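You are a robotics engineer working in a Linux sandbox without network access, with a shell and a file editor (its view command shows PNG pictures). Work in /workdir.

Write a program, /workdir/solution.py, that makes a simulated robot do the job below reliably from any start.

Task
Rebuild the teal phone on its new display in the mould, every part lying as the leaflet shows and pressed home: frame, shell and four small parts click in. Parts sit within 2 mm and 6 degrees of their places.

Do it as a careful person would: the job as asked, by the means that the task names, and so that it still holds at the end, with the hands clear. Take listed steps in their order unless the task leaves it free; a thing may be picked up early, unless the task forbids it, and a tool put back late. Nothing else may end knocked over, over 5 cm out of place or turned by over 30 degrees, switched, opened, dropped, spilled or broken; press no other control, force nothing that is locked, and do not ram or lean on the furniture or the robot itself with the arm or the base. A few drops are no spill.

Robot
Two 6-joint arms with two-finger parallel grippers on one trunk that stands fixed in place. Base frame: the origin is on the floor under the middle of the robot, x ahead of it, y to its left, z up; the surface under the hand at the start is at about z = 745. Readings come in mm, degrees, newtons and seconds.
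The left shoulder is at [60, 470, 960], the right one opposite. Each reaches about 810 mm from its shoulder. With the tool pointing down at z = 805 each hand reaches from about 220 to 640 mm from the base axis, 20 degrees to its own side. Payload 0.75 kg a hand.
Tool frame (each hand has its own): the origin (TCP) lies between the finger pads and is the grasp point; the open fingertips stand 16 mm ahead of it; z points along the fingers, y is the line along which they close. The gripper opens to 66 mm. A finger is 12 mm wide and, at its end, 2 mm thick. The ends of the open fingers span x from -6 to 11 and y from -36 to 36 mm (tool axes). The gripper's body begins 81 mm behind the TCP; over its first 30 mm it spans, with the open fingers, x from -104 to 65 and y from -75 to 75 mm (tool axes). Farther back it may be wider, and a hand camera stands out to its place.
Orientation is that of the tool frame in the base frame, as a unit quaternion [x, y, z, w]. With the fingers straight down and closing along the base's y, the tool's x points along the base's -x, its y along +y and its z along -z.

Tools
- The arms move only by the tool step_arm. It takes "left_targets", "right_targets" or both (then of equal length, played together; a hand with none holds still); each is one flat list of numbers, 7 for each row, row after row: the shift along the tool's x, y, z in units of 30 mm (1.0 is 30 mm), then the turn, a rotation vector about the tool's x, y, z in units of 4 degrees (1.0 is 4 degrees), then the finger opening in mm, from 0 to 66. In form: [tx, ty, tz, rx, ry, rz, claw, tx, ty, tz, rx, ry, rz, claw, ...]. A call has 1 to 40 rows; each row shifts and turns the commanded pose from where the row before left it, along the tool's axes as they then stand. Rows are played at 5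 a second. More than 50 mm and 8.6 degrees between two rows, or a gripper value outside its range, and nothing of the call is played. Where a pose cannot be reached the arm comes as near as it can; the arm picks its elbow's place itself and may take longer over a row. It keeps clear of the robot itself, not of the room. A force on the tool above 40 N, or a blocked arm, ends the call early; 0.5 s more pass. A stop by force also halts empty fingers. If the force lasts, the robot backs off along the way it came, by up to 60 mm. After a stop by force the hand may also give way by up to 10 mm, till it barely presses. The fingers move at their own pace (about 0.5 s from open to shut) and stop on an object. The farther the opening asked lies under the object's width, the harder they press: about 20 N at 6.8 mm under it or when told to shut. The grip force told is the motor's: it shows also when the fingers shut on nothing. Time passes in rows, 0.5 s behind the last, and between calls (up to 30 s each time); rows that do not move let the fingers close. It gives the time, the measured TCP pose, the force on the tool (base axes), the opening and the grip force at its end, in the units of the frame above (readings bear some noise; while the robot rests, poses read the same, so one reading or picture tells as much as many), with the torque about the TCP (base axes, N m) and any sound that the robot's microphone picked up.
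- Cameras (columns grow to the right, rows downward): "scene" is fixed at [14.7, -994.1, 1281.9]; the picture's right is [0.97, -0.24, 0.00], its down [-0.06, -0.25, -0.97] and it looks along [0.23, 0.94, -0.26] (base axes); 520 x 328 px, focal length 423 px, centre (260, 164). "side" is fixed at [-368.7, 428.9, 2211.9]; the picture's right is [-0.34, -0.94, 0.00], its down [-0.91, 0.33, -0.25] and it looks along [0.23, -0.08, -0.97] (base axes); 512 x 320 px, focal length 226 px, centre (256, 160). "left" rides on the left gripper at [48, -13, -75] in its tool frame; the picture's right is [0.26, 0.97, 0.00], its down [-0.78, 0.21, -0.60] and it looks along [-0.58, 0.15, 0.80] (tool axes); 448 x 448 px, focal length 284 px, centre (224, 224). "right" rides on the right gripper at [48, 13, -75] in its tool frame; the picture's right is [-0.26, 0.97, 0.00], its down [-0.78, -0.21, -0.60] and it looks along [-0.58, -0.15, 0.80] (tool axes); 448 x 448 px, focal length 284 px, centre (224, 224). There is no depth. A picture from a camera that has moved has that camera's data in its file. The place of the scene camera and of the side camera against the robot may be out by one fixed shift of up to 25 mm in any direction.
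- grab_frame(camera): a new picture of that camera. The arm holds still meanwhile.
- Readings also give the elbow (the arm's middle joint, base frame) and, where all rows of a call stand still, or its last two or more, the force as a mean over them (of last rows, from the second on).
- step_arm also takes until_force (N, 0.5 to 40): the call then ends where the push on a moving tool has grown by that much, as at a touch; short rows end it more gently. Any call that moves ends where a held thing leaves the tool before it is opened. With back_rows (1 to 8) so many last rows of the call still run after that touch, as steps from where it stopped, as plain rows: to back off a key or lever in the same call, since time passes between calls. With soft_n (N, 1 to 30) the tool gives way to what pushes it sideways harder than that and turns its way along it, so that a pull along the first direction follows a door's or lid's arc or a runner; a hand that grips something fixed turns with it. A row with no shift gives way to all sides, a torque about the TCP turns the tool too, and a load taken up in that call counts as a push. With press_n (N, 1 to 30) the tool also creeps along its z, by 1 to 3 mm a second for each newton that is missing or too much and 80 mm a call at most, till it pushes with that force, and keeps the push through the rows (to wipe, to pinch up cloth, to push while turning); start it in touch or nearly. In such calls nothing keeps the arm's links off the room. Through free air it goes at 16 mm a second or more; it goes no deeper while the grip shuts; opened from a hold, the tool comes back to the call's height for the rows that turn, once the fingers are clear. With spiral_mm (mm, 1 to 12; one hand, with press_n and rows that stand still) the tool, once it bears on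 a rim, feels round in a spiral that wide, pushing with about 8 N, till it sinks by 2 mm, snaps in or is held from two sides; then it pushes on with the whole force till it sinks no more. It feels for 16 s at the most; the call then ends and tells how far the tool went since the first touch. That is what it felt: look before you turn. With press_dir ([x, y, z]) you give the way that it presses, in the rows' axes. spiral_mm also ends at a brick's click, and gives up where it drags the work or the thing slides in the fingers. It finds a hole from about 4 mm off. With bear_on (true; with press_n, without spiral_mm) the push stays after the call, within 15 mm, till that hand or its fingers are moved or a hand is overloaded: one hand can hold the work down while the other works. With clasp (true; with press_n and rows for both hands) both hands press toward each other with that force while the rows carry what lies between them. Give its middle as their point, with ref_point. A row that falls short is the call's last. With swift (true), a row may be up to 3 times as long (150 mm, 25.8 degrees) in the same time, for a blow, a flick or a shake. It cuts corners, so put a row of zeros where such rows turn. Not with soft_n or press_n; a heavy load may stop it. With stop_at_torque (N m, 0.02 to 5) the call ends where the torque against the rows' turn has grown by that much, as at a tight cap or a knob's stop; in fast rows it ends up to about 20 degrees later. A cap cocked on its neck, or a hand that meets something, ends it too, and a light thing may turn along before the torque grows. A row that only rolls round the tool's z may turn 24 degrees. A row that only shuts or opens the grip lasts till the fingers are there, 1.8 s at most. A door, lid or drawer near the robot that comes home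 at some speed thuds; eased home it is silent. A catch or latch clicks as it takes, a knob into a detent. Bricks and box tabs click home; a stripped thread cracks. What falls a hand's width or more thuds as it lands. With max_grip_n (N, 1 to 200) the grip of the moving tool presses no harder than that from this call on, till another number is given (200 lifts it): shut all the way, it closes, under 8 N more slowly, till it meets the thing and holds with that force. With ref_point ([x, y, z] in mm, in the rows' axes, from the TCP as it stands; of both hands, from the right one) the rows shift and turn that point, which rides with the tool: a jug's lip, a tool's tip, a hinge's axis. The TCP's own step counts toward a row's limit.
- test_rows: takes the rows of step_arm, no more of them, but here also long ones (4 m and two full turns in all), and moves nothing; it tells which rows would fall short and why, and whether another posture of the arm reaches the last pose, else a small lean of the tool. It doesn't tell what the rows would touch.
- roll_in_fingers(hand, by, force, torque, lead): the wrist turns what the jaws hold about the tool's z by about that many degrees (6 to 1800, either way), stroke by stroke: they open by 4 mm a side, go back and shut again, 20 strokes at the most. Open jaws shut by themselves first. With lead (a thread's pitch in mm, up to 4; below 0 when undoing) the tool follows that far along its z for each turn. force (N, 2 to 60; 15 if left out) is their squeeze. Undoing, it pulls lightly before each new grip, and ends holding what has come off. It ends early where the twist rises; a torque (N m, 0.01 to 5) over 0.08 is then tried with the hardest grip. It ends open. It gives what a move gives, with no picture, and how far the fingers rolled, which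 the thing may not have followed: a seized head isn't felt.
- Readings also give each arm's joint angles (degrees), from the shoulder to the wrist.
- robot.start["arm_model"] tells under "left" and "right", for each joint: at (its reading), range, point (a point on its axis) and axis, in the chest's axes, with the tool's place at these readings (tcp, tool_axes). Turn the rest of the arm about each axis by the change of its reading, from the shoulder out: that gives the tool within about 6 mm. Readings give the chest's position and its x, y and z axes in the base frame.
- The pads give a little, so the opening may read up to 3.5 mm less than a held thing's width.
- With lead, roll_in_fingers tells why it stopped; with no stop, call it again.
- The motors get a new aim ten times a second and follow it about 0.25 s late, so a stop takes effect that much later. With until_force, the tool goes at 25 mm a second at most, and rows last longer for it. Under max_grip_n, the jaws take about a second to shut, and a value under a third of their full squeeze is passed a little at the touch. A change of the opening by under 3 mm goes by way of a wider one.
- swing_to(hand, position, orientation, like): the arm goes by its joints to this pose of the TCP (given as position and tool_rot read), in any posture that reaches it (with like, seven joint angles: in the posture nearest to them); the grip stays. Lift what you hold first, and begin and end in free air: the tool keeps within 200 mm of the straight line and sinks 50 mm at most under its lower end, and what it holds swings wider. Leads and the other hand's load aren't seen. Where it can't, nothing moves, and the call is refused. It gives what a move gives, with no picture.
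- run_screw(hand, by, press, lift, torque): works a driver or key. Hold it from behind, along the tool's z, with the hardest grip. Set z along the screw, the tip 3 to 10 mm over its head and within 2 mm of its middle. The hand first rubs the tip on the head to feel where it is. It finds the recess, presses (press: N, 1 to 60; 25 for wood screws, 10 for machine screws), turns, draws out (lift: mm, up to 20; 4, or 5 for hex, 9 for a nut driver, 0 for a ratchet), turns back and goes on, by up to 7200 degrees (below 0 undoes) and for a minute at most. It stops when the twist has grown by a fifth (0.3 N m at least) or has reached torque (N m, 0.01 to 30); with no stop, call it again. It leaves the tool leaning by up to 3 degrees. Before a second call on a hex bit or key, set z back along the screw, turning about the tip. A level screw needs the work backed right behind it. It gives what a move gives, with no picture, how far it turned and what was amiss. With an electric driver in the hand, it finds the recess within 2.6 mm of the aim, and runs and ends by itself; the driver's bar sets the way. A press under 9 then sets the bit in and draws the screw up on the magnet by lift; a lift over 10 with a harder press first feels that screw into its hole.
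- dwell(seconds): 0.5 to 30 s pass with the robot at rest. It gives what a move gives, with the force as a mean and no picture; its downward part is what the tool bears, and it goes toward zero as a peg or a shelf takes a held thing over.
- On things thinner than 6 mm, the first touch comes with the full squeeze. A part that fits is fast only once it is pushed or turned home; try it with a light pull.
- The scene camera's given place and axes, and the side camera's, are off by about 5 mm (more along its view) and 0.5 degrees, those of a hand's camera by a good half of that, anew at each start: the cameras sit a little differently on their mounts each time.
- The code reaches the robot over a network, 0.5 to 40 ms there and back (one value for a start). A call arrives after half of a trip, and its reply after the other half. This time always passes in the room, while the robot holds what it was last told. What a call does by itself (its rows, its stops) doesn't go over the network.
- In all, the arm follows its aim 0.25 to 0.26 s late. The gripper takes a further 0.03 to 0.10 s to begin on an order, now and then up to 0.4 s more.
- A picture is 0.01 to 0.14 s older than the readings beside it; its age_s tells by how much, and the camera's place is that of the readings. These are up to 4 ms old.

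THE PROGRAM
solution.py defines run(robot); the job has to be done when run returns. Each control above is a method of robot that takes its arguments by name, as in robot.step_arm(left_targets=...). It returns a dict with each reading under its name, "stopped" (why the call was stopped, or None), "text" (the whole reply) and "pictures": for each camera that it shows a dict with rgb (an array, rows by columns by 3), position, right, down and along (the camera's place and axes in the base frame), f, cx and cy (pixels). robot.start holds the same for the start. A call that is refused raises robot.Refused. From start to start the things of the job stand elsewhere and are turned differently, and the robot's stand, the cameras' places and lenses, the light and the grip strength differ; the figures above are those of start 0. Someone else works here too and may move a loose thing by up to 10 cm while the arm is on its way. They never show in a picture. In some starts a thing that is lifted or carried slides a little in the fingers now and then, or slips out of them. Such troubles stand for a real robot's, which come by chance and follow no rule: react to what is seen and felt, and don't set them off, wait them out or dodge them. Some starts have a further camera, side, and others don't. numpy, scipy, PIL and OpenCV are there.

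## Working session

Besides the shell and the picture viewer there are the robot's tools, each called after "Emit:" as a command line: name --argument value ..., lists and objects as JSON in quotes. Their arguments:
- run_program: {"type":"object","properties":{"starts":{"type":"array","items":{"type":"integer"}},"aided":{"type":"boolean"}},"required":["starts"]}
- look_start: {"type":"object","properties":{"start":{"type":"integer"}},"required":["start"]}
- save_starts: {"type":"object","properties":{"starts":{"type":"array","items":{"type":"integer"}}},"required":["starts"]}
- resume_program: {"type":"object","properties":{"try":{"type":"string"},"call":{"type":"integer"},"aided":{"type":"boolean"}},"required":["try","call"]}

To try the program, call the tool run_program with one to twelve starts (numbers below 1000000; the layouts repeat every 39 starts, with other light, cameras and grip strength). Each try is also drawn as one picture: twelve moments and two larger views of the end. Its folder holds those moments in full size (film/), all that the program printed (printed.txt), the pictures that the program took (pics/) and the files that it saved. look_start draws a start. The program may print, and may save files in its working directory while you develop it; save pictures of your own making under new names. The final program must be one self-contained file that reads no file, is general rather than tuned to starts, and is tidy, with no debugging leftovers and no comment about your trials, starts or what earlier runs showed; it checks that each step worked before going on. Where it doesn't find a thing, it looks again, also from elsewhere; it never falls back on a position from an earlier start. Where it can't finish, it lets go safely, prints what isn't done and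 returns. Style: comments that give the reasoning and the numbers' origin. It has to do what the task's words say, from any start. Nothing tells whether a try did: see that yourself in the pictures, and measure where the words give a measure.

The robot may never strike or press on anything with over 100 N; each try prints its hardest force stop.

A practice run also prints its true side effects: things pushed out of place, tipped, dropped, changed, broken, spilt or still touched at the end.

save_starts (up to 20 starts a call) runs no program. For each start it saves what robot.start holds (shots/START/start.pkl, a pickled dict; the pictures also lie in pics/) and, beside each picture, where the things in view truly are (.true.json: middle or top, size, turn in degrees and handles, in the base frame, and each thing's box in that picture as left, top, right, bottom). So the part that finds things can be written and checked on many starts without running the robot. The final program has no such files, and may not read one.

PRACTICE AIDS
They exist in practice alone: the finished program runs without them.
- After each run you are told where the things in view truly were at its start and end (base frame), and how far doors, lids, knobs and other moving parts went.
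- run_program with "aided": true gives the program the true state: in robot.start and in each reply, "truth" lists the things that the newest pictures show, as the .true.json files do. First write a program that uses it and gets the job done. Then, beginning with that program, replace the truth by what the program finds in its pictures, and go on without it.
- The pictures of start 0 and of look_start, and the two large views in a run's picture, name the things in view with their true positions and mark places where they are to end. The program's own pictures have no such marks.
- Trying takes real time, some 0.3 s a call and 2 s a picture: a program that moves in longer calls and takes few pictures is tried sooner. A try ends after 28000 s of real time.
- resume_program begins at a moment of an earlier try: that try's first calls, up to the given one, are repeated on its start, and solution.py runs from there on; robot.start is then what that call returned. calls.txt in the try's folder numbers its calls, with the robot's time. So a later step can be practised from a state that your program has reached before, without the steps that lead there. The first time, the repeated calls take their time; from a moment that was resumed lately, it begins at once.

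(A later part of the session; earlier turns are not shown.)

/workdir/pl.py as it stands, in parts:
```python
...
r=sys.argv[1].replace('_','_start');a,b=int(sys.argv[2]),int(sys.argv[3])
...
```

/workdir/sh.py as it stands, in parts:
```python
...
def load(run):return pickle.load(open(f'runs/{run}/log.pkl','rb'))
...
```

Emit:
run_program --starts '[170,171,172,173,174,175,176,177,178,179]'

```text
start 170: the program ran to its end; ended at 2144 s after 1961 calls; force stops 0; side effects: none; picture: runs/046_start170/film.png
truly, at the start (base frame, mm): small display middle [396.0, 370.0, 759.0], turned -96.0 degrees; earpiece middle [452.0, -129.0, 760.0], turned -83.0 degrees; main board middle [580.0, -73.0, 759.0], turned -83.0 degrees; charging board middle [587.0, -128.0, 760.0], turned -83.0 degrees; headphone jack middle [464.0, -226.0, 760.0], turned -83.0 degrees; slim battery middle [596.0, -202.0, 760.0], turned -83.0 degrees; mid frame middle [486.0, 361.0, 760.0], turned -96.0 degrees; main camera middle [502.0, -76.0, 760.0], turned -83.0 degrees; shield lid middle [508.0, -128.0, 759.0], turned -83.0 degrees; loudspeaker middle [515.0, -182.0, 760.0], turned -83.0 degrees; teal phone shell middle [575.0, 352.0, 762.0], turned -96.0 degrees; camera glass middle [521.0, -233.0, 759.0], turned -83.0 degrees; display mould middle [510.0, 105.0, 758.0], turned -90.0 degrees; panel rest middle [486.0, 361.0, 751.0], turned -96.0 degrees; module rest middle [533.0, -151.0, 751.0], turned -83.0 degrees
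truly, at the end (base frame, mm): small display middle [514.0, 102.0, 768.0], turned -92.0 degrees; main board middle [515.0, 136.0, 772.0], turned -90.0 degrees; slim battery middle [514.0, 93.0, 773.0], turned -91.0 degrees; mid frame middle [514.0, 102.0, 771.0], turned -91.0 degrees; teal phone shell middle [514.0, 102.0, 774.0], turned -91.0 degrees; panel rest middle [486.0, 361.0, 751.0], turned -96.0 degrees; module rest middle [536.0, -153.0, 751.0], turned -83.0 degrees; display mould middle [515.0, 102.0, 758.0], turned -91.0 degrees; red phone middle [650.0, -675.0, 785.0], turned -90.0 degrees
The display is home, 0.5 mm and 0.1 degrees off.
The mid frame is home, 0.1 mm and 0.2 degrees off.
The vibration motor is home, 0.2 mm and 0.0 degrees off.
The selfie camera is home, 0.4 mm and 0.2 degrees off.
The earpiece is home, 0.2 mm and 0.5 degrees off.
The main board is home, 0.1 mm and 0.3 degrees off.
Trouble with the shield lid: it has slipped out of the fingers.
The shield lid lies face up at 380, -64, 743.
Trouble with the shield lid: it has been laid down, to be gripped anew.
The shield lid lies face up at 389, -62, 744.
The shield lid is home, 0.2 mm and 0.1 degrees off.
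A clip sprang open; now 3 of 3 hold.
The main camera is home, 0.0 mm and 1.1 degrees off.
The charging board is home, 0.5 mm and 1.3 degrees off.
The loudspeaker is home, 0.4 mm and 0.4 degrees off.
The headphone jack is not home yet.
The headphone jack is not home yet.
The headphone jack is not home yet.
The headphone jack is not home yet.
The headphone jack is home, 0.6 mm and 1.7 degrees off.
The battery is home, 0.3 mm and 0.8 degrees off.
The shell is home, 0.5 mm and 0.1 degrees off.
Trouble with the camera glass: the fingers have missed it.
The camera glass lies face down at 355, -64, 757.
Trouble with the camera glass: it had to be pulled clear.
Stopped: Stuck('the camera glass was not found'). Not done: camera glass.

start 171: the program ran to its end; ended at 1531 s after 1593 calls; force stops 0; side effects: none; picture: runs/046_start171/film.png
truly, at the start (base frame, mm): small display middle [390.0, 371.0, 759.0], turned -96.0 degrees; earpiece middle [463.0, -124.0, 760.0], turned -88.0 degrees; selfie camera middle [465.0, -170.0, 760.0], turned -88.0 degrees; vibration motor middle [461.0, -79.0, 760.0], turned -88.0 degrees; main board middle [595.0, -79.0, 759.0], turned -88.0 degrees; charging board middle [598.0, -135.0, 760.0], turned -88.0 degrees; headphone jack middle [467.0, -222.0, 760.0], turned -88.0 degrees; slim battery middle [600.0, -209.0, 760.0], turned -88.0 degrees; mid frame middle [479.0, 361.0, 760.0], turned -96.0 degrees; main camera middle [517.0, -76.0, 760.0], turned -88.0 degrees; shield lid middle [519.0, -128.0, 759.0], turned -88.0 degrees; loudspeaker middle [521.0, -182.0, 760.0], turned -88.0 degrees; teal phone shell middle [569.0, 352.0, 762.0], turned -96.0 degrees; camera glass middle [523.0, -234.0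, 759.0], turned -88.0 degrees; display mould middle [510.0, 105.0, 758.0], turned -90.0 degrees; panel rest middle [479.0, 361.0, 751.0], turned -96.0 degrees
truly, at the end (base frame, mm): small display middle [513.0, 96.0, 768.0], turned -92.0 degrees; main board middle [514.0, 131.0, 772.0], turned -91.0 degrees; slim battery middle [512.0, 88.0, 773.0], turned -92.0 degrees; mid frame middle [513.0, 96.0, 771.0], turned -92.0 degrees; teal phone shell middle [513.0, 96.0, 774.0], turned -92.0 degrees; camera glass middle [528.0, 135.0, 778.0], turned -106.0 degrees; panel rest middle [479.0, 361.0, 751.0], turned -96.0 degrees; module rest middle [545.0, -155.0, 751.0], turned -88.0 degrees; display mould middle [513.0, 96.0, 758.0], turned -92.0 degrees
The display is home, 0.3 mm and 0.1 degrees off.
Trouble with the mid frame: it has slipped out of the fingers.
The mid frame lies face up at 381, 170, 745.
The mid frame is home, 0.2 mm and 0.0 degrees off.
The vibration motor is home, 0.1 mm and 0.0 degrees off.
Trouble with the selfie camera: it has slipped out of the fingers.
The selfie camera lies face up at 282, 7, 769.
The selfie camera is not home yet.
The selfie camera is not home yet.
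The selfie camera is home, 0.2 mm and 0.8 degrees off.
The earpiece is home, 0.2 mm and 0.1 degrees off.
The main board is home, 0.5 mm and 0.6 degrees off.
The shield lid is home, 0.0 mm and 0.5 degrees off.
A clip sprang open; now 2 of 2 hold.
A clip sprang open; now 3 of 3 hold.
The main camera is home, 0.2 mm and 0.5 degrees off.
The charging board is home, 0.2 mm and 0.5 degrees off.
The loudspeaker is home, 0.0 mm and 1.0 degrees off.
The headphone jack is home, 0.2 mm and 0.3 degrees off.
The battery is home, 0.3 mm and 0.1 degrees off.
The shell is home, 0.3 mm and 0.4 degrees off.
The camera glass is home, 0.4 mm and 0.0 degrees off.
The phone is rebuilt, and all its clips hold.

start 172: the program ran to its end; ended at 1410 s after 1469 calls; force stops 0; side effects: none; picture: runs/046_start172/film.png
truly, at the start (base frame, mm): small display middle [378.0, 301.0, 759.0], turned -69.0 degrees; main board middle [618.0, -84.0, 759.0], turned -84.0 degrees; slim battery middle [632.0, -213.0, 760.0], turned -84.0 degrees; mid frame middle [462.0, 333.0, 760.0], turned -69.0 degrees; teal phone shell middle [547.0, 365.0, 762.0], turned -69.0 degrees; panel rest middle [462.0, 333.0, 751.0], turned -69.0 degrees; display mould middle [560.0, 105.0, 758.0], turned -90.0 degrees; red phone middle [700.0, -675.0, 785.0], turned -90.0 degrees; yellow phone middle [700.0, -765.0, 785.0], turned -90.0 degrees
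truly, at the end (base frame, mm): small display middle [547.0, 108.0, 768.0], turned -92.0 degrees; main board middle [547.0, 142.0, 772.0], turned -90.0 degrees; slim battery middle [546.0, 99.0, 773.0], turned -91.0 degrees; mid frame middle [547.0, 108.0, 771.0], turned -91.0 degrees; teal phone shell middle [547.0, 108.0, 774.0], turned -91.0 degrees; camera glass middle [562.0, 147.0, 778.0], turned -92.0 degrees; panel rest middle [463.0, 333.0, 751.0], turned -69.0 degrees; module rest middle [570.0, -164.0, 751.0], turned -85.0 degrees; display mould middle [547.0, 108.0, 758.0], turned -91.0 degrees
The display is home, 0.4 mm and 0.2 degrees off.
The mid frame is home, 0.3 mm and 0.1 degrees off.
The vibration motor is home, 0.3 mm and 0.0 degrees off.
The selfie camera is not home yet.
The selfie camera is home, 0.7 mm and 0.5 degrees off.
The earpiece is home, 0.4 mm and 0.0 degrees off.
The main board is home, 0.6 mm and 0.8 degrees off.
The shield lid is home, 0.2 mm and 0.4 degrees off.
A clip sprang open; now 2 of 2 hold.
The main camera is home, 0.3 mm and 0.3 degrees off.
The charging board is home, 0.2 mm and 0.2 degrees off.
The loudspeaker is home, 0.3 mm and 0.0 degrees off.
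The headphone jack is home, 0.4 mm and 0.9 degrees off.
The battery is not home yet.
The battery is home, 0.2 mm and 0.1 degrees off.
The shell is home, 0.4 mm and 0.0 degrees off.
The camera glass is home, 0.3 mm and 0.0 degrees off.
The phone is rebuilt, and all its clips hold.

start 173: the program ran to its end; ended at 1467 s after 1541 calls; force stops 0; side effects: none; picture: runs/046_start173/film.png
truly, at the start (base frame, mm): small display middle [460.0, 386.0, 759.0], turned -97.0 degrees; earpiece middle [434.0, -55.0, 760.0], turned -124.0 degrees; selfie camera middle [408.0, -93.0, 760.0], turned -124.0 degrees; vibration motor middle [459.0, -16.0, 760.0], turned -124.0 degrees; main board middle [567.0, -96.0, 759.0], turned -124.0 degrees; charging board middle [536.0, -142.0, 760.0], turned -124.0 degrees; headphone jack middle [379.0, -136.0, 760.0], turned -124.0 degrees; slim battery middle [495.0, -204.0, 760.0], turned -124.0 degrees; mid frame middle [549.0, 376.0, 760.0], turned -97.0 degrees; main camera middle [506.0, -47.0, 760.0], turned -124.0 degrees; shield lid middle [477.0, -91.0, 759.0], turned -124.0 degrees; loudspeaker middle [447.0, -136.0, 760.0], turned -124.0 degrees; teal phone shell middle [638.0, 365.0, 762.0], turned -97.0 degrees; camera glass middle [418.0, -179.0, 759.0], turned -124.0 degrees; module rest middle [481.0, -124.0, 751.0], turned -124.0 degrees; display mould middle [510.0, 155.0, 758.0], turned -90.0 degrees
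truly, at the end (base frame, mm): small display middle [514.0, 149.0, 768.0], turned -91.0 degrees; main board middle [514.0, 183.0, 772.0], turned -90.0 degrees; slim battery middle [513.0, 140.0, 773.0], turned -91.0 degrees; mid frame middle [514.0, 149.0, 771.0], turned -91.0 degrees; teal phone shell middle [514.0, 149.0, 774.0], turned -91.0 degrees; camera glass middle [529.0, 188.0, 778.0], turned -103.0 degrees; panel rest middle [545.0, 375.0, 751.0], turned -97.0 degrees; display mould middle [514.0, 148.0, 758.0], turned -91.0 degrees; module rest middle [482.0, -124.0, 751.0], turned -121.0 degrees; red phone middle [650.0, -625.0, 785.0], turned -90.0 degrees
The display is home, 0.3 mm and 0.1 degrees off.
The mid frame is home, 0.4 mm and 0.0 degrees off.
The vibration motor is home, 0.5 mm and 0.0 degrees off.
The selfie camera is home, 0.5 mm and 0.2 degrees off.
The earpiece is home, 0.6 mm and 0.4 degrees off.
The main board is home, 0.3 mm and 0.4 degrees off.
The shield lid is home, 0.2 mm and 0.1 degrees off.
The main camera is home, 0.4 mm and 1.0 degrees off.
The charging board is home, 0.5 mm and 1.2 degrees off.
The loudspeaker is home, 0.1 mm and 0.2 degrees off.
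The headphone jack is home, 0.1 mm and 1.2 degrees off.
The battery is home, 0.1 mm and 0.6 degrees off.
The shell is home, 0.2 mm and 0.1 degrees off.
The camera glass is home, 0.1 mm and 0.0 degrees off.
The phone is rebuilt, and all its clips hold.

start 174: the program ran to its end; ended at 1921 s after 1901 calls; force stops 0; side effects: none; picture: runs/046_start174/film.png
truly, at the start (base frame, mm): small display middle [517.0, 362.0, 759.0], turned -71.0 degrees; earpiece middle [374.0, -90.0, 760.0], turned -68.0 degrees; selfie camera middle [391.0, -133.0, 760.0], turned -68.0 degrees; vibration motor middle [357.0, -47.0, 760.0], turned -68.0 degrees; main board middle [484.0, -3.0, 759.0], turned -68.0 degrees; charging board middle [504.0, -55.0, 760.0], turned -68.0 degrees; headphone jack middle [410.0, -181.0, 760.0], turned -68.0 degrees; slim battery middle [532.0, -124.0, 760.0], turned -68.0 degrees; mid frame middle [602.0, 391.0, 760.0], turned -71.0 degrees; main camera middle [409.0, -26.0, 760.0], turned -68.0 degrees; shield lid middle [428.0, -75.0, 759.0], turned -68.0 degrees; loudspeaker middle [448.0, -125.0, 760.0], turned -68.0 degrees; teal phone shell middle [687.0, 421.0, 762.0], turned -71.0 degrees; camera glass middle [468.0, -173.0, 759.0], turned -68.0 degrees; panel rest middle [602.0, 391.0, 751.0], turned -71.0 degrees; display mould middle [560.0, 155.0, 758.0], turned -90.0 degrees
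truly, at the end (base frame, mm): small display middle [562.0, 147.0, 768.0], turned -92.0 degrees; main board middle [563.0, 182.0, 772.0], turned -91.0 degrees; slim battery middle [562.0, 139.0, 773.0], turned -92.0 degrees; mid frame middle [562.0, 147.0, 771.0], turned -92.0 degrees; teal phone shell middle [562.0, 147.0, 774.0], turned -92.0 degrees; camera glass middle [578.0, 186.0, 778.0], turned -103.0 degrees; panel rest middle [596.0, 391.0, 751.0], turned -70.0 degrees; display mould middle [562.0, 147.0, 758.0], turned -92.0 degrees; module rest middle [463.0, -95.0, 751.0], turned -70.0 degrees
The display is home, 0.1 mm and 0.1 degrees off.
Trouble with the mid frame: it has slipped out of the fingers.
The mid frame lies face up at 542, 237, 747.
The mid frame is home, 0.4 mm and 0.2 degrees off.
The vibration motor is home, 0.6 mm and 0.0 degrees off.
The selfie camera is home, 0.2 mm and 0.1 degrees off.
The earpiece is not home yet.
The earpiece is home, 0.5 mm and 0.4 degrees off.
Trouble with the main board: it has slipped out of the fingers.
The main board lies face up at 441, -138, 744.
Trouble with the main board: it has slipped out of the fingers.
The main board lies face up at 430, -118, 744.
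The main board is home, 0.6 mm and 0.3 degrees off.
The shield lid is home, 0.2 mm and 0.2 degrees off.
The main camera is home, 0.4 mm and 0.4 degrees off.
The charging board is home, 0.6 mm and 0.6 degrees off.
The loudspeaker is home, 0.4 mm and 0.4 degrees off.
The headphone jack is not home yet.
The headphone jack is home, 0.2 mm and 0.4 degrees off.
Trouble with the battery: it has slipped out of the fingers.
The battery lies face up at 296, -68, 772.
The battery is home, 0.5 mm and 0.1 degrees off.
Trouble with the shell: it has slipped out of the fingers.
The shell lies face up at 580, 341, 753.
The shell is home, 0.2 mm and 0.1 degrees off.
The camera glass is home, 0.1 mm and 0.0 degrees off.
The phone is rebuilt, and all its clips hold.

start 175: the program ran to its end; ended at 2534 s after 2437 calls; force stops 0; side effects: none; picture: runs/046_start175/film.png
truly, at the start (base frame, mm): small display middle [446.0, 317.0, 759.0], turned -81.0 degrees; earpiece middle [394.0, -162.0, 760.0], turned -68.0 degrees; selfie camera middle [411.0, -204.0, 760.0], turned -68.0 degrees; vibration motor middle [376.0, -119.0, 760.0], turned -68.0 degrees; main board middle [503.0, -74.0, 759.0], turned -68.0 degrees; charging board middle [524.0, -126.0, 760.0], turned -68.0 degrees; headphone jack middle [430.0, -252.0, 760.0], turned -68.0 degrees; slim battery middle [552.0, -195.0, 760.0], turned -68.0 degrees; mid frame middle [535.0, 330.0, 760.0], turned -81.0 degrees; main camera middle [428.0, -98.0, 760.0], turned -68.0 degrees; shield lid middle [448.0, -146.0, 759.0], turned -68.0 degrees; loudspeaker middle [468.0, -196.0, 760.0], turned -68.0 degrees; teal phone shell middle [624.0, 344.0, 762.0], turned -81.0 degrees; camera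 glass middle [487.0, -244.0, 759.0], turned -68.0 degrees; module rest middle [478.0, -162.0, 751.0], turned -68.0 degrees; display mould middle [510.0, 105.0, 758.0], turned -90.0 degrees
truly, at the end (base frame, mm): small display middle [515.0, 100.0, 768.0], turned -92.0 degrees; slim battery middle [514.0, 91.0, 773.0], turned -92.0 degrees; mid frame middle [515.0, 100.0, 771.0], turned -92.0 degrees; teal phone shell middle [515.0, 100.0, 774.0], turned -92.0 degrees; camera glass middle [530.0, 139.0, 778.0], turned -102.0 degrees; panel rest middle [532.0, 329.0, 751.0], turned -81.0 degrees; module rest middle [480.0, -165.0, 751.0], turned -69.0 degrees; display mould middle [515.0, 100.0, 758.0], turned -92.0 degrees; red phone middle [650.0, -675.0, 785.0], turned -90.0 degrees
The display is home, 0.4 mm and 0.0 degrees off.
The mid frame is home, 0.3 mm and 0.0 degrees off.
The vibration motor is home, 0.6 mm and 0.0 degrees off.
The selfie camera is not home yet.
The selfie camera is not home yet.
The selfie camera is not home yet.
The selfie camera is not home yet.
The selfie camera is not home yet.
The selfie camera is not home yet.
The selfie camera is not home yet.
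The selfie camera is not home yet.
The selfie camera is not home yet.
The selfie camera is not home yet.
The selfie camera is not home yet.
The selfie camera is not home yet.
The selfie camera is not home yet.
The selfie camera is not home yet.
The selfie camera is not home yet.
The selfie camera is not home yet.
The selfie camera is not home yet.
Trouble with the selfie camera: it is not where it was.
The selfie camera lies face down at 270, 5, 768.
Trouble with the selfie camera: it has been laid down, to be gripped anew.
The selfie camera lies face down at 300, -165, 744.
Trouble with the selfie camera: it has been laid down, to be gripped anew.
The selfie camera lies face down at 288, -257, 744.
The selfie camera lies on its side at 288, -258, 744.
Trouble with the selfie camera: it has been laid down, to be gripped anew.
The selfie camera lies face up at 288, -258, 744.
The selfie camera is not home yet.
The selfie camera is home, 0.4 mm and 1.0 degrees off.
The earpiece is home, 0.3 mm and 0.7 degrees off.
The main board is home, 0.5 mm and 0.6 degrees off.
The shield lid is home, 0.3 mm and 0.1 degrees off.
The main camera is home, 0.7 mm and 0.3 degrees off.
The charging board is home, 0.3 mm and 0.4 degrees off.
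The loudspeaker is home, 0.2 mm and 0.7 degrees off.
The headphone jack is not home yet.
The headphone jack is home, 0.3 mm and 0.8 degrees off.
The battery is home, 0.3 mm and 0.4 degrees off.
The shell is home, 0.5 mm and 0.5 degrees off.
The camera glass is home, 0.2 mm and 0.0 degrees off.
The phone is rebuilt, and all its clips hold.

start 176: the program ran to its end; ended at 1278 s after 1363 calls; force stops 0; side effects: none; picture: runs/046_start176/film.png
truly, at the start (base frame, mm): small display middle [375.0, 387.0, 759.0], turned -106.0 degrees; earpiece middle [364.0, -111.0, 760.0], turned -96.0 degrees; selfie camera middle [359.0, -157.0, 760.0], turned -96.0 degrees; vibration motor middle [369.0, -65.0, 760.0], turned -96.0 degrees; main board middle [501.0, -85.0, 759.0], turned -96.0 degrees; charging board middle [496.0, -141.0, 760.0], turned -96.0 degrees; headphone jack middle [354.0, -208.0, 760.0], turned -96.0 degrees; slim battery middle [488.0, -214.0, 760.0], turned -96.0 degrees; mid frame middle [462.0, 363.0, 760.0], turned -106.0 degrees; main camera middle [425.0, -71.0, 760.0], turned -96.0 degrees; shield lid middle [419.0, -123.0, 759.0], turned -96.0 degrees; loudspeaker middle [414.0, -176.0, 760.0], turned -96.0 degrees; teal phone shell middle [549.0, 339.0, 762.0], turned -106.0 degrees; camera glass middle [408.0, -228.0, 759.0], turned -96.0 degrees; panel rest middle [462.0, 363.0, 751.0], turned -106.0 degrees; display mould middle [510.0, 105.0, 758.0], turned -90.0 degrees
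truly, at the end (base frame, mm): small display middle [514.0, 101.0, 768.0], turned -91.0 degrees; main board middle [514.0, 135.0, 772.0], turned -90.0 degrees; slim battery middle [513.0, 92.0, 773.0], turned -91.0 degrees; mid frame middle [514.0, 101.0, 771.0], turned -91.0 degrees; teal phone shell middle [514.0, 101.0, 774.0], turned -91.0 degrees; camera glass middle [529.0, 140.0, 778.0], turned -91.0 degrees; panel rest middle [462.0, 363.0, 751.0], turned -106.0 degrees; module rest middle [444.0, -156.0, 751.0], turned -97.0 degrees; display mould middle [514.0, 100.0, 758.0], turned -91.0 degrees; red phone middle [650.0, -675.0, 785.0], turned -90.0 degrees
The display is home, 0.1 mm and 0.1 degrees off.
The mid frame is home, 0.2 mm and 0.0 degrees off.
The vibration motor is home, 0.3 mm and 0.0 degrees off.
The selfie camera is home, 0.3 mm and 1.9 degrees off.
The earpiece is home, 0.6 mm and 0.1 degrees off.
The main board is home, 0.5 mm and 0.8 degrees off.
The shield lid is home, 0.1 mm and 0.2 degrees off.
The main camera is home, 0.2 mm and 0.5 degrees off.
The charging board is home, 0.3 mm and 0.9 degrees off.
The loudspeaker is home, 0.1 mm and 0.3 degrees off.
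The headphone jack is home, 0.1 mm and 1.7 degrees off.
The battery is home, 0.6 mm and 0.0 degrees off.
The shell is home, 0.2 mm and 0.1 degrees off.
The camera glass is home, 0.1 mm and 0.0 degrees off.
The phone is rebuilt, and all its clips hold.

start 177: the program ran to its end; ended at 1469 s after 1504 calls; force stops 0; side effects: none; picture: runs/046_start177/film.png
truly, at the start (base frame, mm): small display middle [506.0, 313.0, 759.0], turned -69.0 degrees; earpiece middle [433.0, -117.0, 760.0], turned -86.0 degrees; selfie camera middle [436.0, -163.0, 760.0], turned -86.0 degrees; vibration motor middle [430.0, -72.0, 760.0], turned -86.0 degrees; main board middle [564.0, -69.0, 759.0], turned -86.0 degrees; charging board middle [568.0, -125.0, 760.0], turned -86.0 degrees; headphone jack middle [439.0, -215.0, 760.0], turned -86.0 degrees; slim battery middle [573.0, -199.0, 760.0], turned -86.0 degrees; mid frame middle [590.0, 345.0, 760.0], turned -69.0 degrees; main camera middle [486.0, -68.0, 760.0], turned -86.0 degrees; shield lid middle [489.0, -120.0, 759.0], turned -86.0 degrees; loudspeaker middle [493.0, -174.0, 760.0], turned -86.0 degrees; teal phone shell middle [675.0, 378.0, 762.0], turned -69.0 degrees; camera glass middle [496.0, -226.0, 759.0], turned -86.0 degrees; module rest middle [513.0, -144.0, 751.0], turned -86.0 degrees; panel rest middle [590.0, 345.0, 751.0], turned -69.0 degrees
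truly, at the end (base frame, mm): small display middle [596.0, 102.0, 768.0], turned -92.0 degrees; main board middle [597.0, 137.0, 772.0], turned -91.0 degrees; slim battery middle [596.0, 94.0, 773.0], turned -92.0 degrees; mid frame middle [596.0, 102.0, 771.0], turned -92.0 degrees; teal phone shell middle [596.0, 102.0, 774.0], turned -92.0 degrees; camera glass middle [612.0, 141.0, 778.0], turned -103.0 degrees; panel rest middle [589.0, 345.0, 751.0], turned -68.0 degrees; module rest middle [516.0, -147.0, 751.0], turned -87.0 degrees
The display is home, 0.4 mm and 0.1 degrees off.
The mid frame is home, 0.2 mm and 0.0 degrees off.
The vibration motor is not home yet.
The vibration motor is home, 0.4 mm and 0.0 degrees off.
The selfie camera is not home yet.
The selfie camera is home, 0.5 mm and 0.7 degrees off.
The earpiece is home, 0.6 mm and 0.2 degrees off.
The main board is home, 0.6 mm and 0.9 degrees off.
The shield lid is home, 0.5 mm and 0.2 degrees off.
The main camera is home, 0.7 mm and 1.0 degrees off.
The charging board is home, 0.5 mm and 1.4 degrees off.
The loudspeaker is home, 0.1 mm and 0.0 degrees off.
The headphone jack is home, 0.3 mm and 0.2 degrees off.
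The battery is home, 0.3 mm and 0.0 degrees off.
The shell is home, 0.1 mm and 0.1 degrees off.
The camera glass is home, 0.1 mm and 0.0 degrees off.
The phone is rebuilt, and all its clips hold.

start 178: the program ran to its end; ended at 1742 s after 1772 calls; force stops 0; side effects: none; picture: runs/046_start178/film.png
truly, at the start (base frame, mm): small display middle [435.0, 360.0, 759.0], turned -97.0 degrees; earpiece middle [480.0, -134.0, 760.0], turned -97.0 degrees; selfie camera middle [474.0, -180.0, 760.0], turned -97.0 degrees; vibration motor middle [486.0, -89.0, 760.0], turned -97.0 degrees; main board middle [618.0, -112.0, 759.0], turned -97.0 degrees; charging board middle [611.0, -167.0, 760.0], turned -97.0 degrees; headphone jack middle [467.0, -231.0, 760.0], turned -97.0 degrees; slim battery middle [601.0, -241.0, 760.0], turned -97.0 degrees; mid frame middle [525.0, 350.0, 760.0], turned -97.0 degrees; main camera middle [541.0, -96.0, 760.0], turned -97.0 degrees; shield lid middle [535.0, -147.0, 759.0], turned -97.0 degrees; loudspeaker middle [528.0, -201.0, 760.0], turned -97.0 degrees; teal phone shell middle [614.0, 339.0, 762.0], turned -97.0 degrees; camera glass middle [521.0, -253.0, 759.0], turned -97.0 degrees; module rest middle [553.0, -176.0, 751.0], turned -97.0 degrees; display mould middle [510.0, 105.0, 758.0], turned -90.0 degrees
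truly, at the end (base frame, mm): small display middle [515.0, 103.0, 768.0], turned -92.0 degrees; main board middle [515.0, 137.0, 772.0], turned -92.0 degrees; slim battery middle [514.0, 94.0, 773.0], turned -92.0 degrees; mid frame middle [515.0, 103.0, 771.0], turned -92.0 degrees; teal phone shell middle [515.0, 103.0, 774.0], turned -92.0 degrees; camera glass middle [530.0, 142.0, 778.0], turned -82.0 degrees; panel rest middle [522.0, 349.0, 751.0], turned -97.0 degrees; module rest middle [556.0, -179.0, 751.0], turned -99.0 degrees; display mould middle [515.0, 102.0, 758.0], turned -92.0 degrees; red phone middle [650.0, -675.0, 785.0], turned -90.0 degrees
The display is home, 0.7 mm and 0.2 degrees off.
The mid frame is home, 0.3 mm and 0.2 degrees off.
Trouble with the vibration motor: the fingers have missed it.
The vibration motor lies face up at 414, 43, 744.
The vibration motor is home, 0.5 mm and 0.1 degrees off.
The selfie camera is home, 0.5 mm and 0.4 degrees off.
The earpiece is home, 0.4 mm and 0.0 degrees off.
The main board is home, 0.5 mm and 0.0 degrees off.
The shield lid is home, 0.1 mm and 0.4 degrees off.
The main camera is home, 0.2 mm and 0.4 degrees off.
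The charging board is home, 0.5 mm and 0.1 degrees off.
The loudspeaker is home, 0.3 mm and 0.1 degrees off.
The headphone jack is home, 0.5 mm and 1.7 degrees off.
The battery is not home yet.
The battery is home, 0.7 mm and 0.1 degrees off.
The shell is home, 0.0 mm and 0.1 degrees off.
The camera glass is home, 0.2 mm and 0.0 degrees off.
The phone is rebuilt, and all its clips hold.

start 179: the program ran to its end; ended at 1652 s after 1751 calls; force stops 0; side effects: none; picture: runs/046_start179/film.png
truly, at the start (base frame, mm): small display middle [370.0, 386.0, 759.0], turned -91.0 degrees; earpiece middle [475.0, -114.0, 760.0], turned -59.0 degrees; selfie camera middle [499.0, -154.0, 760.0], turned -59.0 degrees; vibration motor middle [451.0, -75.0, 760.0], turned -59.0 degrees; main board middle [569.0, -11.0, 759.0], turned -59.0 degrees; charging board middle [598.0, -59.0, 760.0], turned -59.0 degrees; headphone jack middle [526.0, -198.0, 760.0], turned -59.0 degrees; slim battery middle [636.0, -122.0, 760.0], turned -59.0 degrees; mid frame middle [460.0, 384.0, 760.0], turned -91.0 degrees; main camera middle [499.0, -46.0, 760.0], turned -59.0 degrees; shield lid middle [526.0, -91.0, 759.0], turned -59.0 degrees; loudspeaker middle [554.0, -137.0, 760.0], turned -59.0 degrees; teal phone shell middle [550.0, 382.0, 762.0], turned -91.0 degrees; camera glass middle [581.0, -181.0, 759.0], turned -59.0 degrees; panel rest middle [460.0, 384.0, 751.0], turned -91.0 degrees; module rest middle [558.0, -102.0, 751.0], turned -59.0 degrees
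truly, at the end (base frame, mm): small display middle [514.0, 152.0, 768.0], turned -92.0 degrees; main board middle [515.0, 186.0, 772.0], turned -90.0 degrees; slim battery middle [514.0, 143.0, 773.0], turned -91.0 degrees; mid frame middle [514.0, 152.0, 771.0], turned -91.0 degrees; teal phone shell middle [514.0, 152.0, 774.0], turned -92.0 degrees; camera glass middle [529.0, 191.0, 778.0], turned -92.0 degrees; panel rest middle [460.0, 384.0, 751.0], turned -91.0 degrees; display mould middle [514.0, 152.0, 758.0], turned -92.0 degrees; red phone middle [650.0, -625.0, 785.0], turned -90.0 degrees; module rest middle [567.0, -120.0, 751.0], turned -74.0 degrees
The display is home, 0.2 mm and 0.0 degrees off.
The mid frame is home, 0.1 mm and 0.2 degrees off.
The vibration motor is home, 0.9 mm and 0.0 degrees off.
The selfie camera is home, 0.6 mm and 0.2 degrees off.
The earpiece is home, 0.1 mm and 0.0 degrees off.
The main board is home, 0.5 mm and 0.5 degrees off.
The shield lid is home, 0.1 mm and 0.5 degrees off.
The main camera is home, 0.3 mm and 1.2 degrees off.
The charging board is home, 0.4 mm and 0.1 degrees off.
The loudspeaker is home, 0.1 mm and 0.4 degrees off.
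The headphone jack is not home yet.
The headphone jack is not home yet.
The headphone jack is home, 0.6 mm and 1.1 degrees off.
The battery is home, 0.4 mm and 0.3 degrees off.
The shell is home, 0.1 mm and 0.1 degrees off.
The camera glass is home, 0.1 mm and 0.0 degrees off.
The phone is rebuilt, and all its clips hold.
```

```bash
cd /workdir; for d in runs/046_*; do echo "== $d"; grep -v "is home," $d/printed.txt | cut -c1-150; grep -c "is home," $d/printed.txt; done
```

```text
== runs/046_start170
Trouble with the shield lid: it has slipped out of the fingers.
The shield lid lies face up at 380, -64, 743.
Trouble with the shield lid: it has been laid down, to be gripped anew.
The shield lid lies face up at 389, -62, 744.
A clip sprang open; now 3 of 3 hold.
The headphone jack is not home yet.
The headphone jack is not home yet.
The headphone jack is not home yet.
The headphone jack is not home yet.
Trouble with the camera glass: the fingers have missed it.
The camera glass lies face down at 355, -64, 757.
Trouble with the camera glass: it had to be pulled clear.
Stopped: Stuck('the camera glass was not found'). Not done: camera glass.
13
== runs/046_start171
Trouble with the mid frame: it has slipped out of the fingers.
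The mid frame lies face up at 381, 170, 745.
Trouble with the selfie camera: it has slipped out of the fingers.
The selfie camera lies face up at 282, 7, 769.
The selfie camera is not home yet.
The selfie camera is not home yet.
A clip sprang open; now 2 of 2 hold.
A clip sprang open; now 3 of 3 hold.
The phone is rebuilt, and all its clips hold.
14
== runs/046_start172
The selfie camera is not home yet.
A clip sprang open; now 2 of 2 hold.
The battery is not home yet.
The phone is rebuilt, and all its clips hold.
14
== runs/046_start173
The phone is rebuilt, and all its clips hold.
14
== runs/046_start174
Trouble with the mid frame: it has slipped out of the fingers.
The mid frame lies face up at 542, 237, 747.
The earpiece is not home yet.
Trouble with the main board: it has slipped out of the fingers.
The main board lies face up at 441, -138, 744.
Trouble with the main board: it has slipped out of the fingers.
The main board lies face up at 430, -118, 744.
The headphone jack is not home yet.
Trouble with the battery: it has slipped out of the fingers.
The battery lies face up at 296, -68, 772.
Trouble with the shell: it has slipped out of the fingers.
The shell lies face up at 580, 341, 753.
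The phone is rebuilt, and all its clips hold.
14
== runs/046_start175
The selfie camera is not home yet.
The selfie camera is not home yet.
The selfie camera is not home yet.
The selfie camera is not home yet.
The selfie camera is not home yet.
The selfie camera is not home yet.
The selfie camera is not home yet.
The selfie camera is not home yet.
The selfie camera is not home yet.
The selfie camera is not home yet.
The selfie camera is not home yet.
The selfie camera is not home yet.
The selfie camera is not home yet.
The selfie camera is not home yet.
The selfie camera is not home yet.
The selfie camera is not home yet.
The selfie camera is not home yet.
Trouble with the selfie camera: it is not where it was.
The selfie camera lies face down at 270, 5, 768.
Trouble with the selfie camera: it has been laid down, to be gripped anew.
The selfie camera lies face down at 300, -165, 744.
Trouble with the selfie camera: it has been laid down, to be gripped anew.
The selfie camera lies face down at 288, -257, 744.
The selfie camera lies on its side at 288, -258, 744.
Trouble with the selfie camera: it has been laid down, to be gripped anew.
The selfie camera lies face up at 288, -258, 744.
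The selfie camera is not home yet.
The headphone jack is not home yet.
The phone is rebuilt, and all its clips hold.
14
== runs/046_start176
The phone is rebuilt, and all its clips hold.
14
== runs/046_start177
The vibration motor is not home yet.
The selfie camera is not home yet.
The phone is rebuilt, and all its clips hold.
14
== runs/046_start178
Trouble with the vibration motor: the fingers have missed it.
The vibration motor lies face up at 414, 43, 744.
The battery is not home yet.
The phone is rebuilt, and all its clips hold.
14
== runs/046_start179
The headphone jack is not home yet.
The headphone jack is not home yet.
The phone is rebuilt, and all its clips hold.
14
```

```bash
cd /workdir; cmp solution.py final_v3.py && echo same; ls runs/046_start171/pics | head -8; ls runs/046_start171/pics | wc -l; cat pq.py; cat pl.py; python3 - <<'E'
import json,glob
for f in sorted(glob.glob('shots/*/pics/*.true.json'))[:40]:
    T=json.load(open(f));T=T if isinstance(T,list) else T.get('things',T)
    g=[t for t in T if any(k in str(t) for k in('glass','vibration'))]
    if len(g)==2:print(g);break
E
for s in 171 175; do ls runs/046_start$s/pics | grep png | sed 's/.png//' | awk -F_ '{if($2!=p)printf "%s_%s ",$1,$2;p=$2}'; echo; done
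```

```text
same
000_left.json
000_left.png
000_right.json
000_right.png
000_scene.json
000_scene.png
000_side.json
000_side.png
720
# pq.py scale cols crop|- run:n,n,n  (pictures saved by the runner)
import sys,cv2,glob,numpy as np
sc,cols,crop=float(sys.argv[1]),int(sys.argv[2]),sys.argv[3];I=[]
for a in sys.argv[4:]:
    r,ns=a.split(':');d='runs/'+r.replace('_','_start')+'/pics/'
    for n in ns.split(','):
        f=glob.glob(d+'%03d_*.png'%int(n))[0];im=cv2.imread(f)
        if crop!='-':x0,y0,x1,y1=map(int,crop.split(','));im=im[y0:y1,x0:x1]
        im=cv2.resize(im,None,fx=sc,fy=sc,interpolation=cv2.INTER_CUBIC);cv2.putText(im,n,(4,16),0,.55,(0,255,255),1);I.append(im)
I+=[I[0]*0]*(-len(I)%cols)
cv2.imwrite('v/a.png',np.vstack([np.hstack(I[k:k+cols]) for k in range(0,len(I),cols)]))
import glob,os,json,sys
r=sys.argv[1].replace('_','_start');a,b=int(sys.argv[2]),int(sys.argv[3])
P=sorted((int(os.path.basename(f).split('_')[0]),f) for f in glob.glob(f'runs/{r}/pics/*.json'));P=[p for p in P if p[0]]
C=[l.split() for l in open(f'runs/{r}/calls.txt')];G=[c for c in C if c[-1]=='grab_frame']
print(' '.join("{}:{}:{:.0f},{:.0f}".format(g[0],p[0],*json.load(open(p[1]))['position'][1:]) for g,p in zip(G,P) if a<int(g[0])<b))
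[{'name': 'vibration motor', 'centre': [387.0, -116.0, 760.0], 'size': [9.0, 9.0, 4.0], 'yaw': -66.0, 'tilt': 0, 'foot_top_z': [758.0, 762.0]}, {'name': 'camera glass', 'centre': [502.0, -237.0, 759.0], 'size': [13.0, 13.0, 3.0], 'yaw': -66.0, 'tilt': 0, 'foot_top_z': [758.0, 761.0]}]
000_left 000_right 000_scene 000_side 003_right 010_left 020_right 053_left 1014_right 102_left 1033_right 105_left 1061_right 114_left 1155_right 1283_left 1371_right 147_left 1483_right 150_left 1510_right 1568_left 1637_right 163_left 1640_right 170_left 336_right 
000_left 000_right 000_scene 000_side 003_right 010_left 020_right 052_left 1002_right 101_left 1021_right 103_left 1040_right 105_left 1066_right 108_left 1090_right 111_left 1141_right 120_left 1213_right 153_left 1541_right 156_left 1573_right 167_left 1684_right 174_left 1750_right 176_left 1771_right 179_left 1800_right 181_left 1821_right 184_left 1869_right 186_left 1872_right 188_left 1891_right 190_left 1911_right 192_left 1930_right 194_left 1958_right 197_left 1982_right 200_left 2011_right 209_left 2100_right 2150_left 2267_right 2347_left 2369_right 2402_left 2493_right 259_left 299_right 
```

View /workdir/runs/046_start170/film.png

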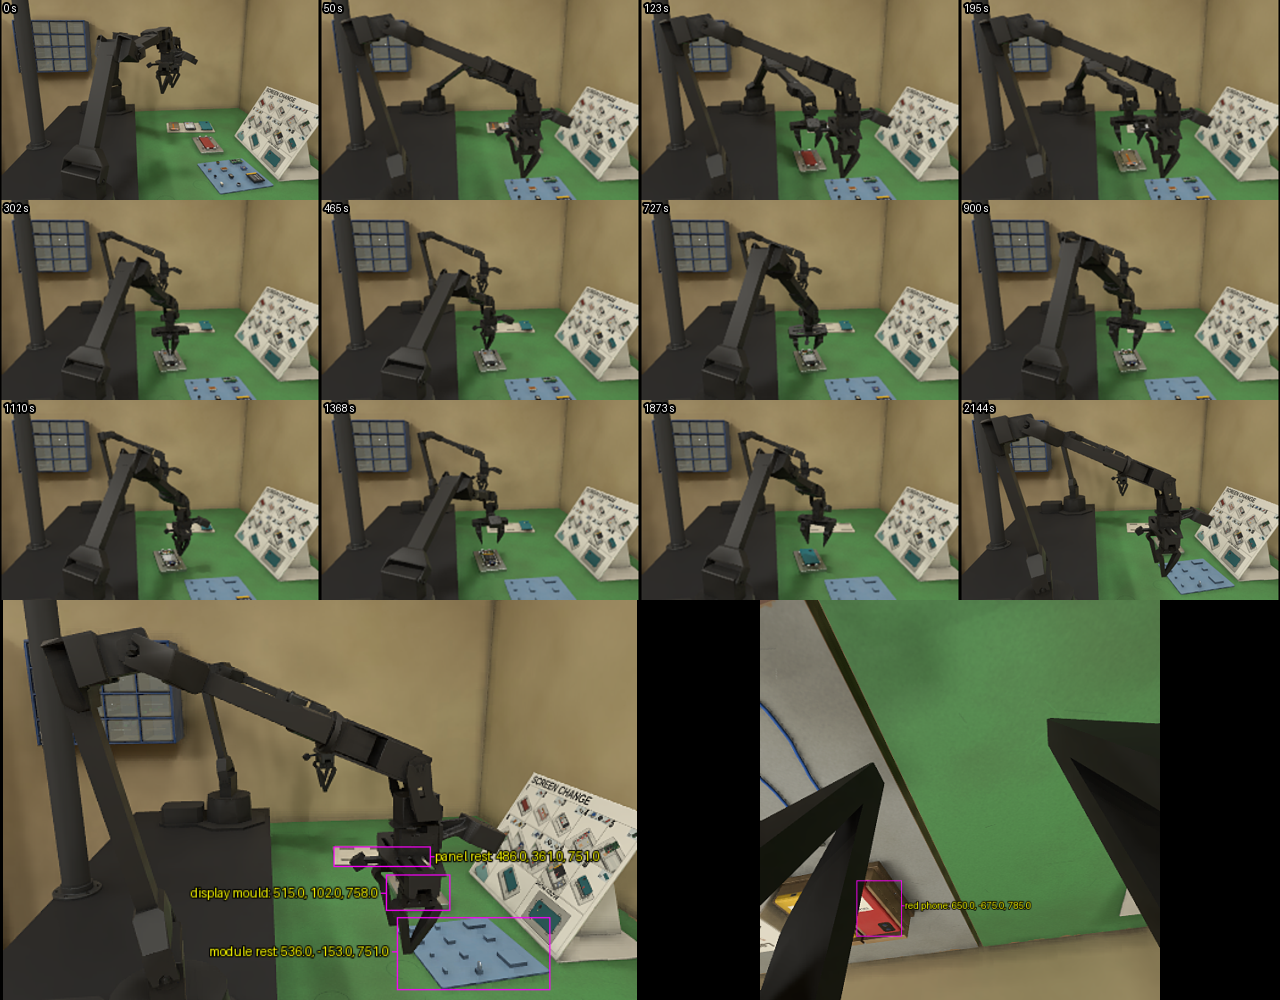

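```bash
cd /workdir; cat > an13.py <<'E'
import glob,os,json,cv2,numpy as np
I=[]
for s in range(171,180):
    P=sorted((int(os.path.basename(f).split('_')[0]),os.path.basename(f).split('_')[1][:-5],f) for f in glob.glob(f'runs/046_start{s}/pics/*.json'))
    P=[p+(json.load(open(p[2])),) for p in P if p[0]]
    # the left hand's first visit low over the panel rest after picture 800 is for the shell
    k=next(k for k,p in enumerate(P) if p[0]>800 and p[1]=='left' and p[3]['position'][1]>250)
    j=max(i for i in range(k) if P[i][1]=='right');R=P[j-23:j+1];L=P[j+1]
    print(s,L[0],L[3]['position'],[r[0] for r in R[::4]])
    im=cv2.imread(L[2][:-4]+'png');im=cv2.resize(im[30:290,90:350],None,fx=1.9,fy=1.9,interpolation=cv2.INTER_CUBIC);cv2.putText(im,str(s),(4,18),0,.6,(0,255,255),2);I.append(im)
cv2.imwrite('v/b.png',np.vstack([np.hstack(I[k:k+3]) for k in(0,3,6)]))
E
python3 an13.py; python3 pl.py 046_170 1480 1800
```

```text
171 1283 [288.2, -2.9, 921.1] [1233, 1241, 1249, 1257, 1266, 1274]
172 1210 [298.1, -0.8, 920.7] [1159, 1167, 1175, 1184, 1192, 1200]
173 1151 [472.5, 380.3, 882.0] [1101, 1109, 1117, 1125, 1134, 1142]
174 1541 [533.9, 356.9, 883.1] [1491, 1499, 1507, 1515, 1524, 1532]
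175 2150 [461.2, 310.5, 883.3] [2100, 2108, 2117, 2125, 2133, 2141]
176 1120 [291.4, -1.9, 921.4] [1069, 1077, 1085, 1094, 1102, 1110]
177 1169 [524.2, 307.1, 880.4] [1118, 1127, 1135, 1143, 1151, 1160]
178 1429 [450.7, 354.7, 881.2] [1378, 1387, 1395, 1403, 1411, 1419]
179 1287 [290.3, 6.3, 921.2] [1236, 1245, 1253, 1261, 1269, 1277]
1482:1547:394,852 1515:1580:10,887 1518:1583:8,880 1529:1594:10,861 1534:1599:-13,911 1536:1601:78,882 1538:1603:-56,883 1540:1605:-90,920 1543:1608:-27,930 1545:1610:-34,920 1547:1612:-80,919 1549:1615:-129,918 1551:1617:-191,920 1553:1619:-253,921 1555:1621:-315,922 1557:1623:-366,916 1559:1625:-402,877 1562:1628:-402,864 1575:1641:-34,919 1577:1643:-81,922 1579:1645:-129,921 1581:1647:-190,920 1583:1649:-252,922 1585:1651:-310,920 1587:1653:-363,918 1589:1655:-298,874 1591:1657:-409,877 1593:1659:76,880 1595:1661:15,882 1597:1663:-60,878 1599:1666:-142,882 1601:1668:-10,880 1603:1670:-84,881 1605:1672:-403,958 1607:1674:-356,954 1609:1676:-401,956 1611:1678:-349,956 1613:1680:-308,957 1615:1682:-259,956 1617:1684:-304,958 1619:1686:-248,958 1621:1688:-410,959 1623:1690:-368,954 1625:1692:-397,957 1627:1694:-341,958 1629:1696:-324,958 1631:1698:-272,957 1633:1700:-295,956 1635:1702:-244,951 1637:1704:-207,960 1639:1706:-154,955 1641:1708:-200,956 1643:1710:-144,958 1645:1712:-218,958 1647:1714:-164,957 1649:1716:-208,940 1651:1718:-159,929 1653:1721:-99,958 1655:1723:-44,958 1657:1725:-105,952 1659:1727:-71,934 1661:1729:-111,962 1663:1731:-54,959 1665:1733:0,960 1667:1735:30,945 1670:1738:-55,919 1672:1740:-23,938 1674:1742:26,937 1676:1744:56,954 1678:1746:3,949 1680:1748:62,950 1682:1750:108,950 1684:1752:165,953 1686:1754:114,946 1688:1756:156,951 1690:1758:118,952 1692:1760:175,955 1694:1762:216,951 1696:1764:271,953 1698:1766:207,952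 1700:1768:262,953 1702:1770:228,953 1704:1772:282,952 1706:1774:217,941 1708:1776:265,952 1710:1778:316,954 1712:1780:366,953 1714:1782:313,953 1716:1784:364,955 1718:1786:329,954 1720:1788:378,952 1722:1790:306,953 1724:1792:360,953 1726:1795:415,950 1728:1797:464,954 1730:1799:411,948 1732:1801:463,950 1734:1803:421,950 1736:1805:460,952 1738:1807:411,953 1740:1809:465,952 1742:1811:505,954 1744:1813:556,951 1746:1815:508,949 1748:1817:563,950 1750:1819:504,951 1752:1821:550,949 1754:1823:510,952 1756:1825:569,952 1759:1828:-35,924 1761:1830:-81,924 1763:1832:-129,922 1765:1834:-195,920 1767:1836:-252,921 1769:1838:-311,921 1771:1840:-364,916 1773:1842:-294,876 1775:1844:-407,878 1777:1846:-34,878 1779:1848:-111,883 1781:1851:-85,921 1783:1853:-120,920
```

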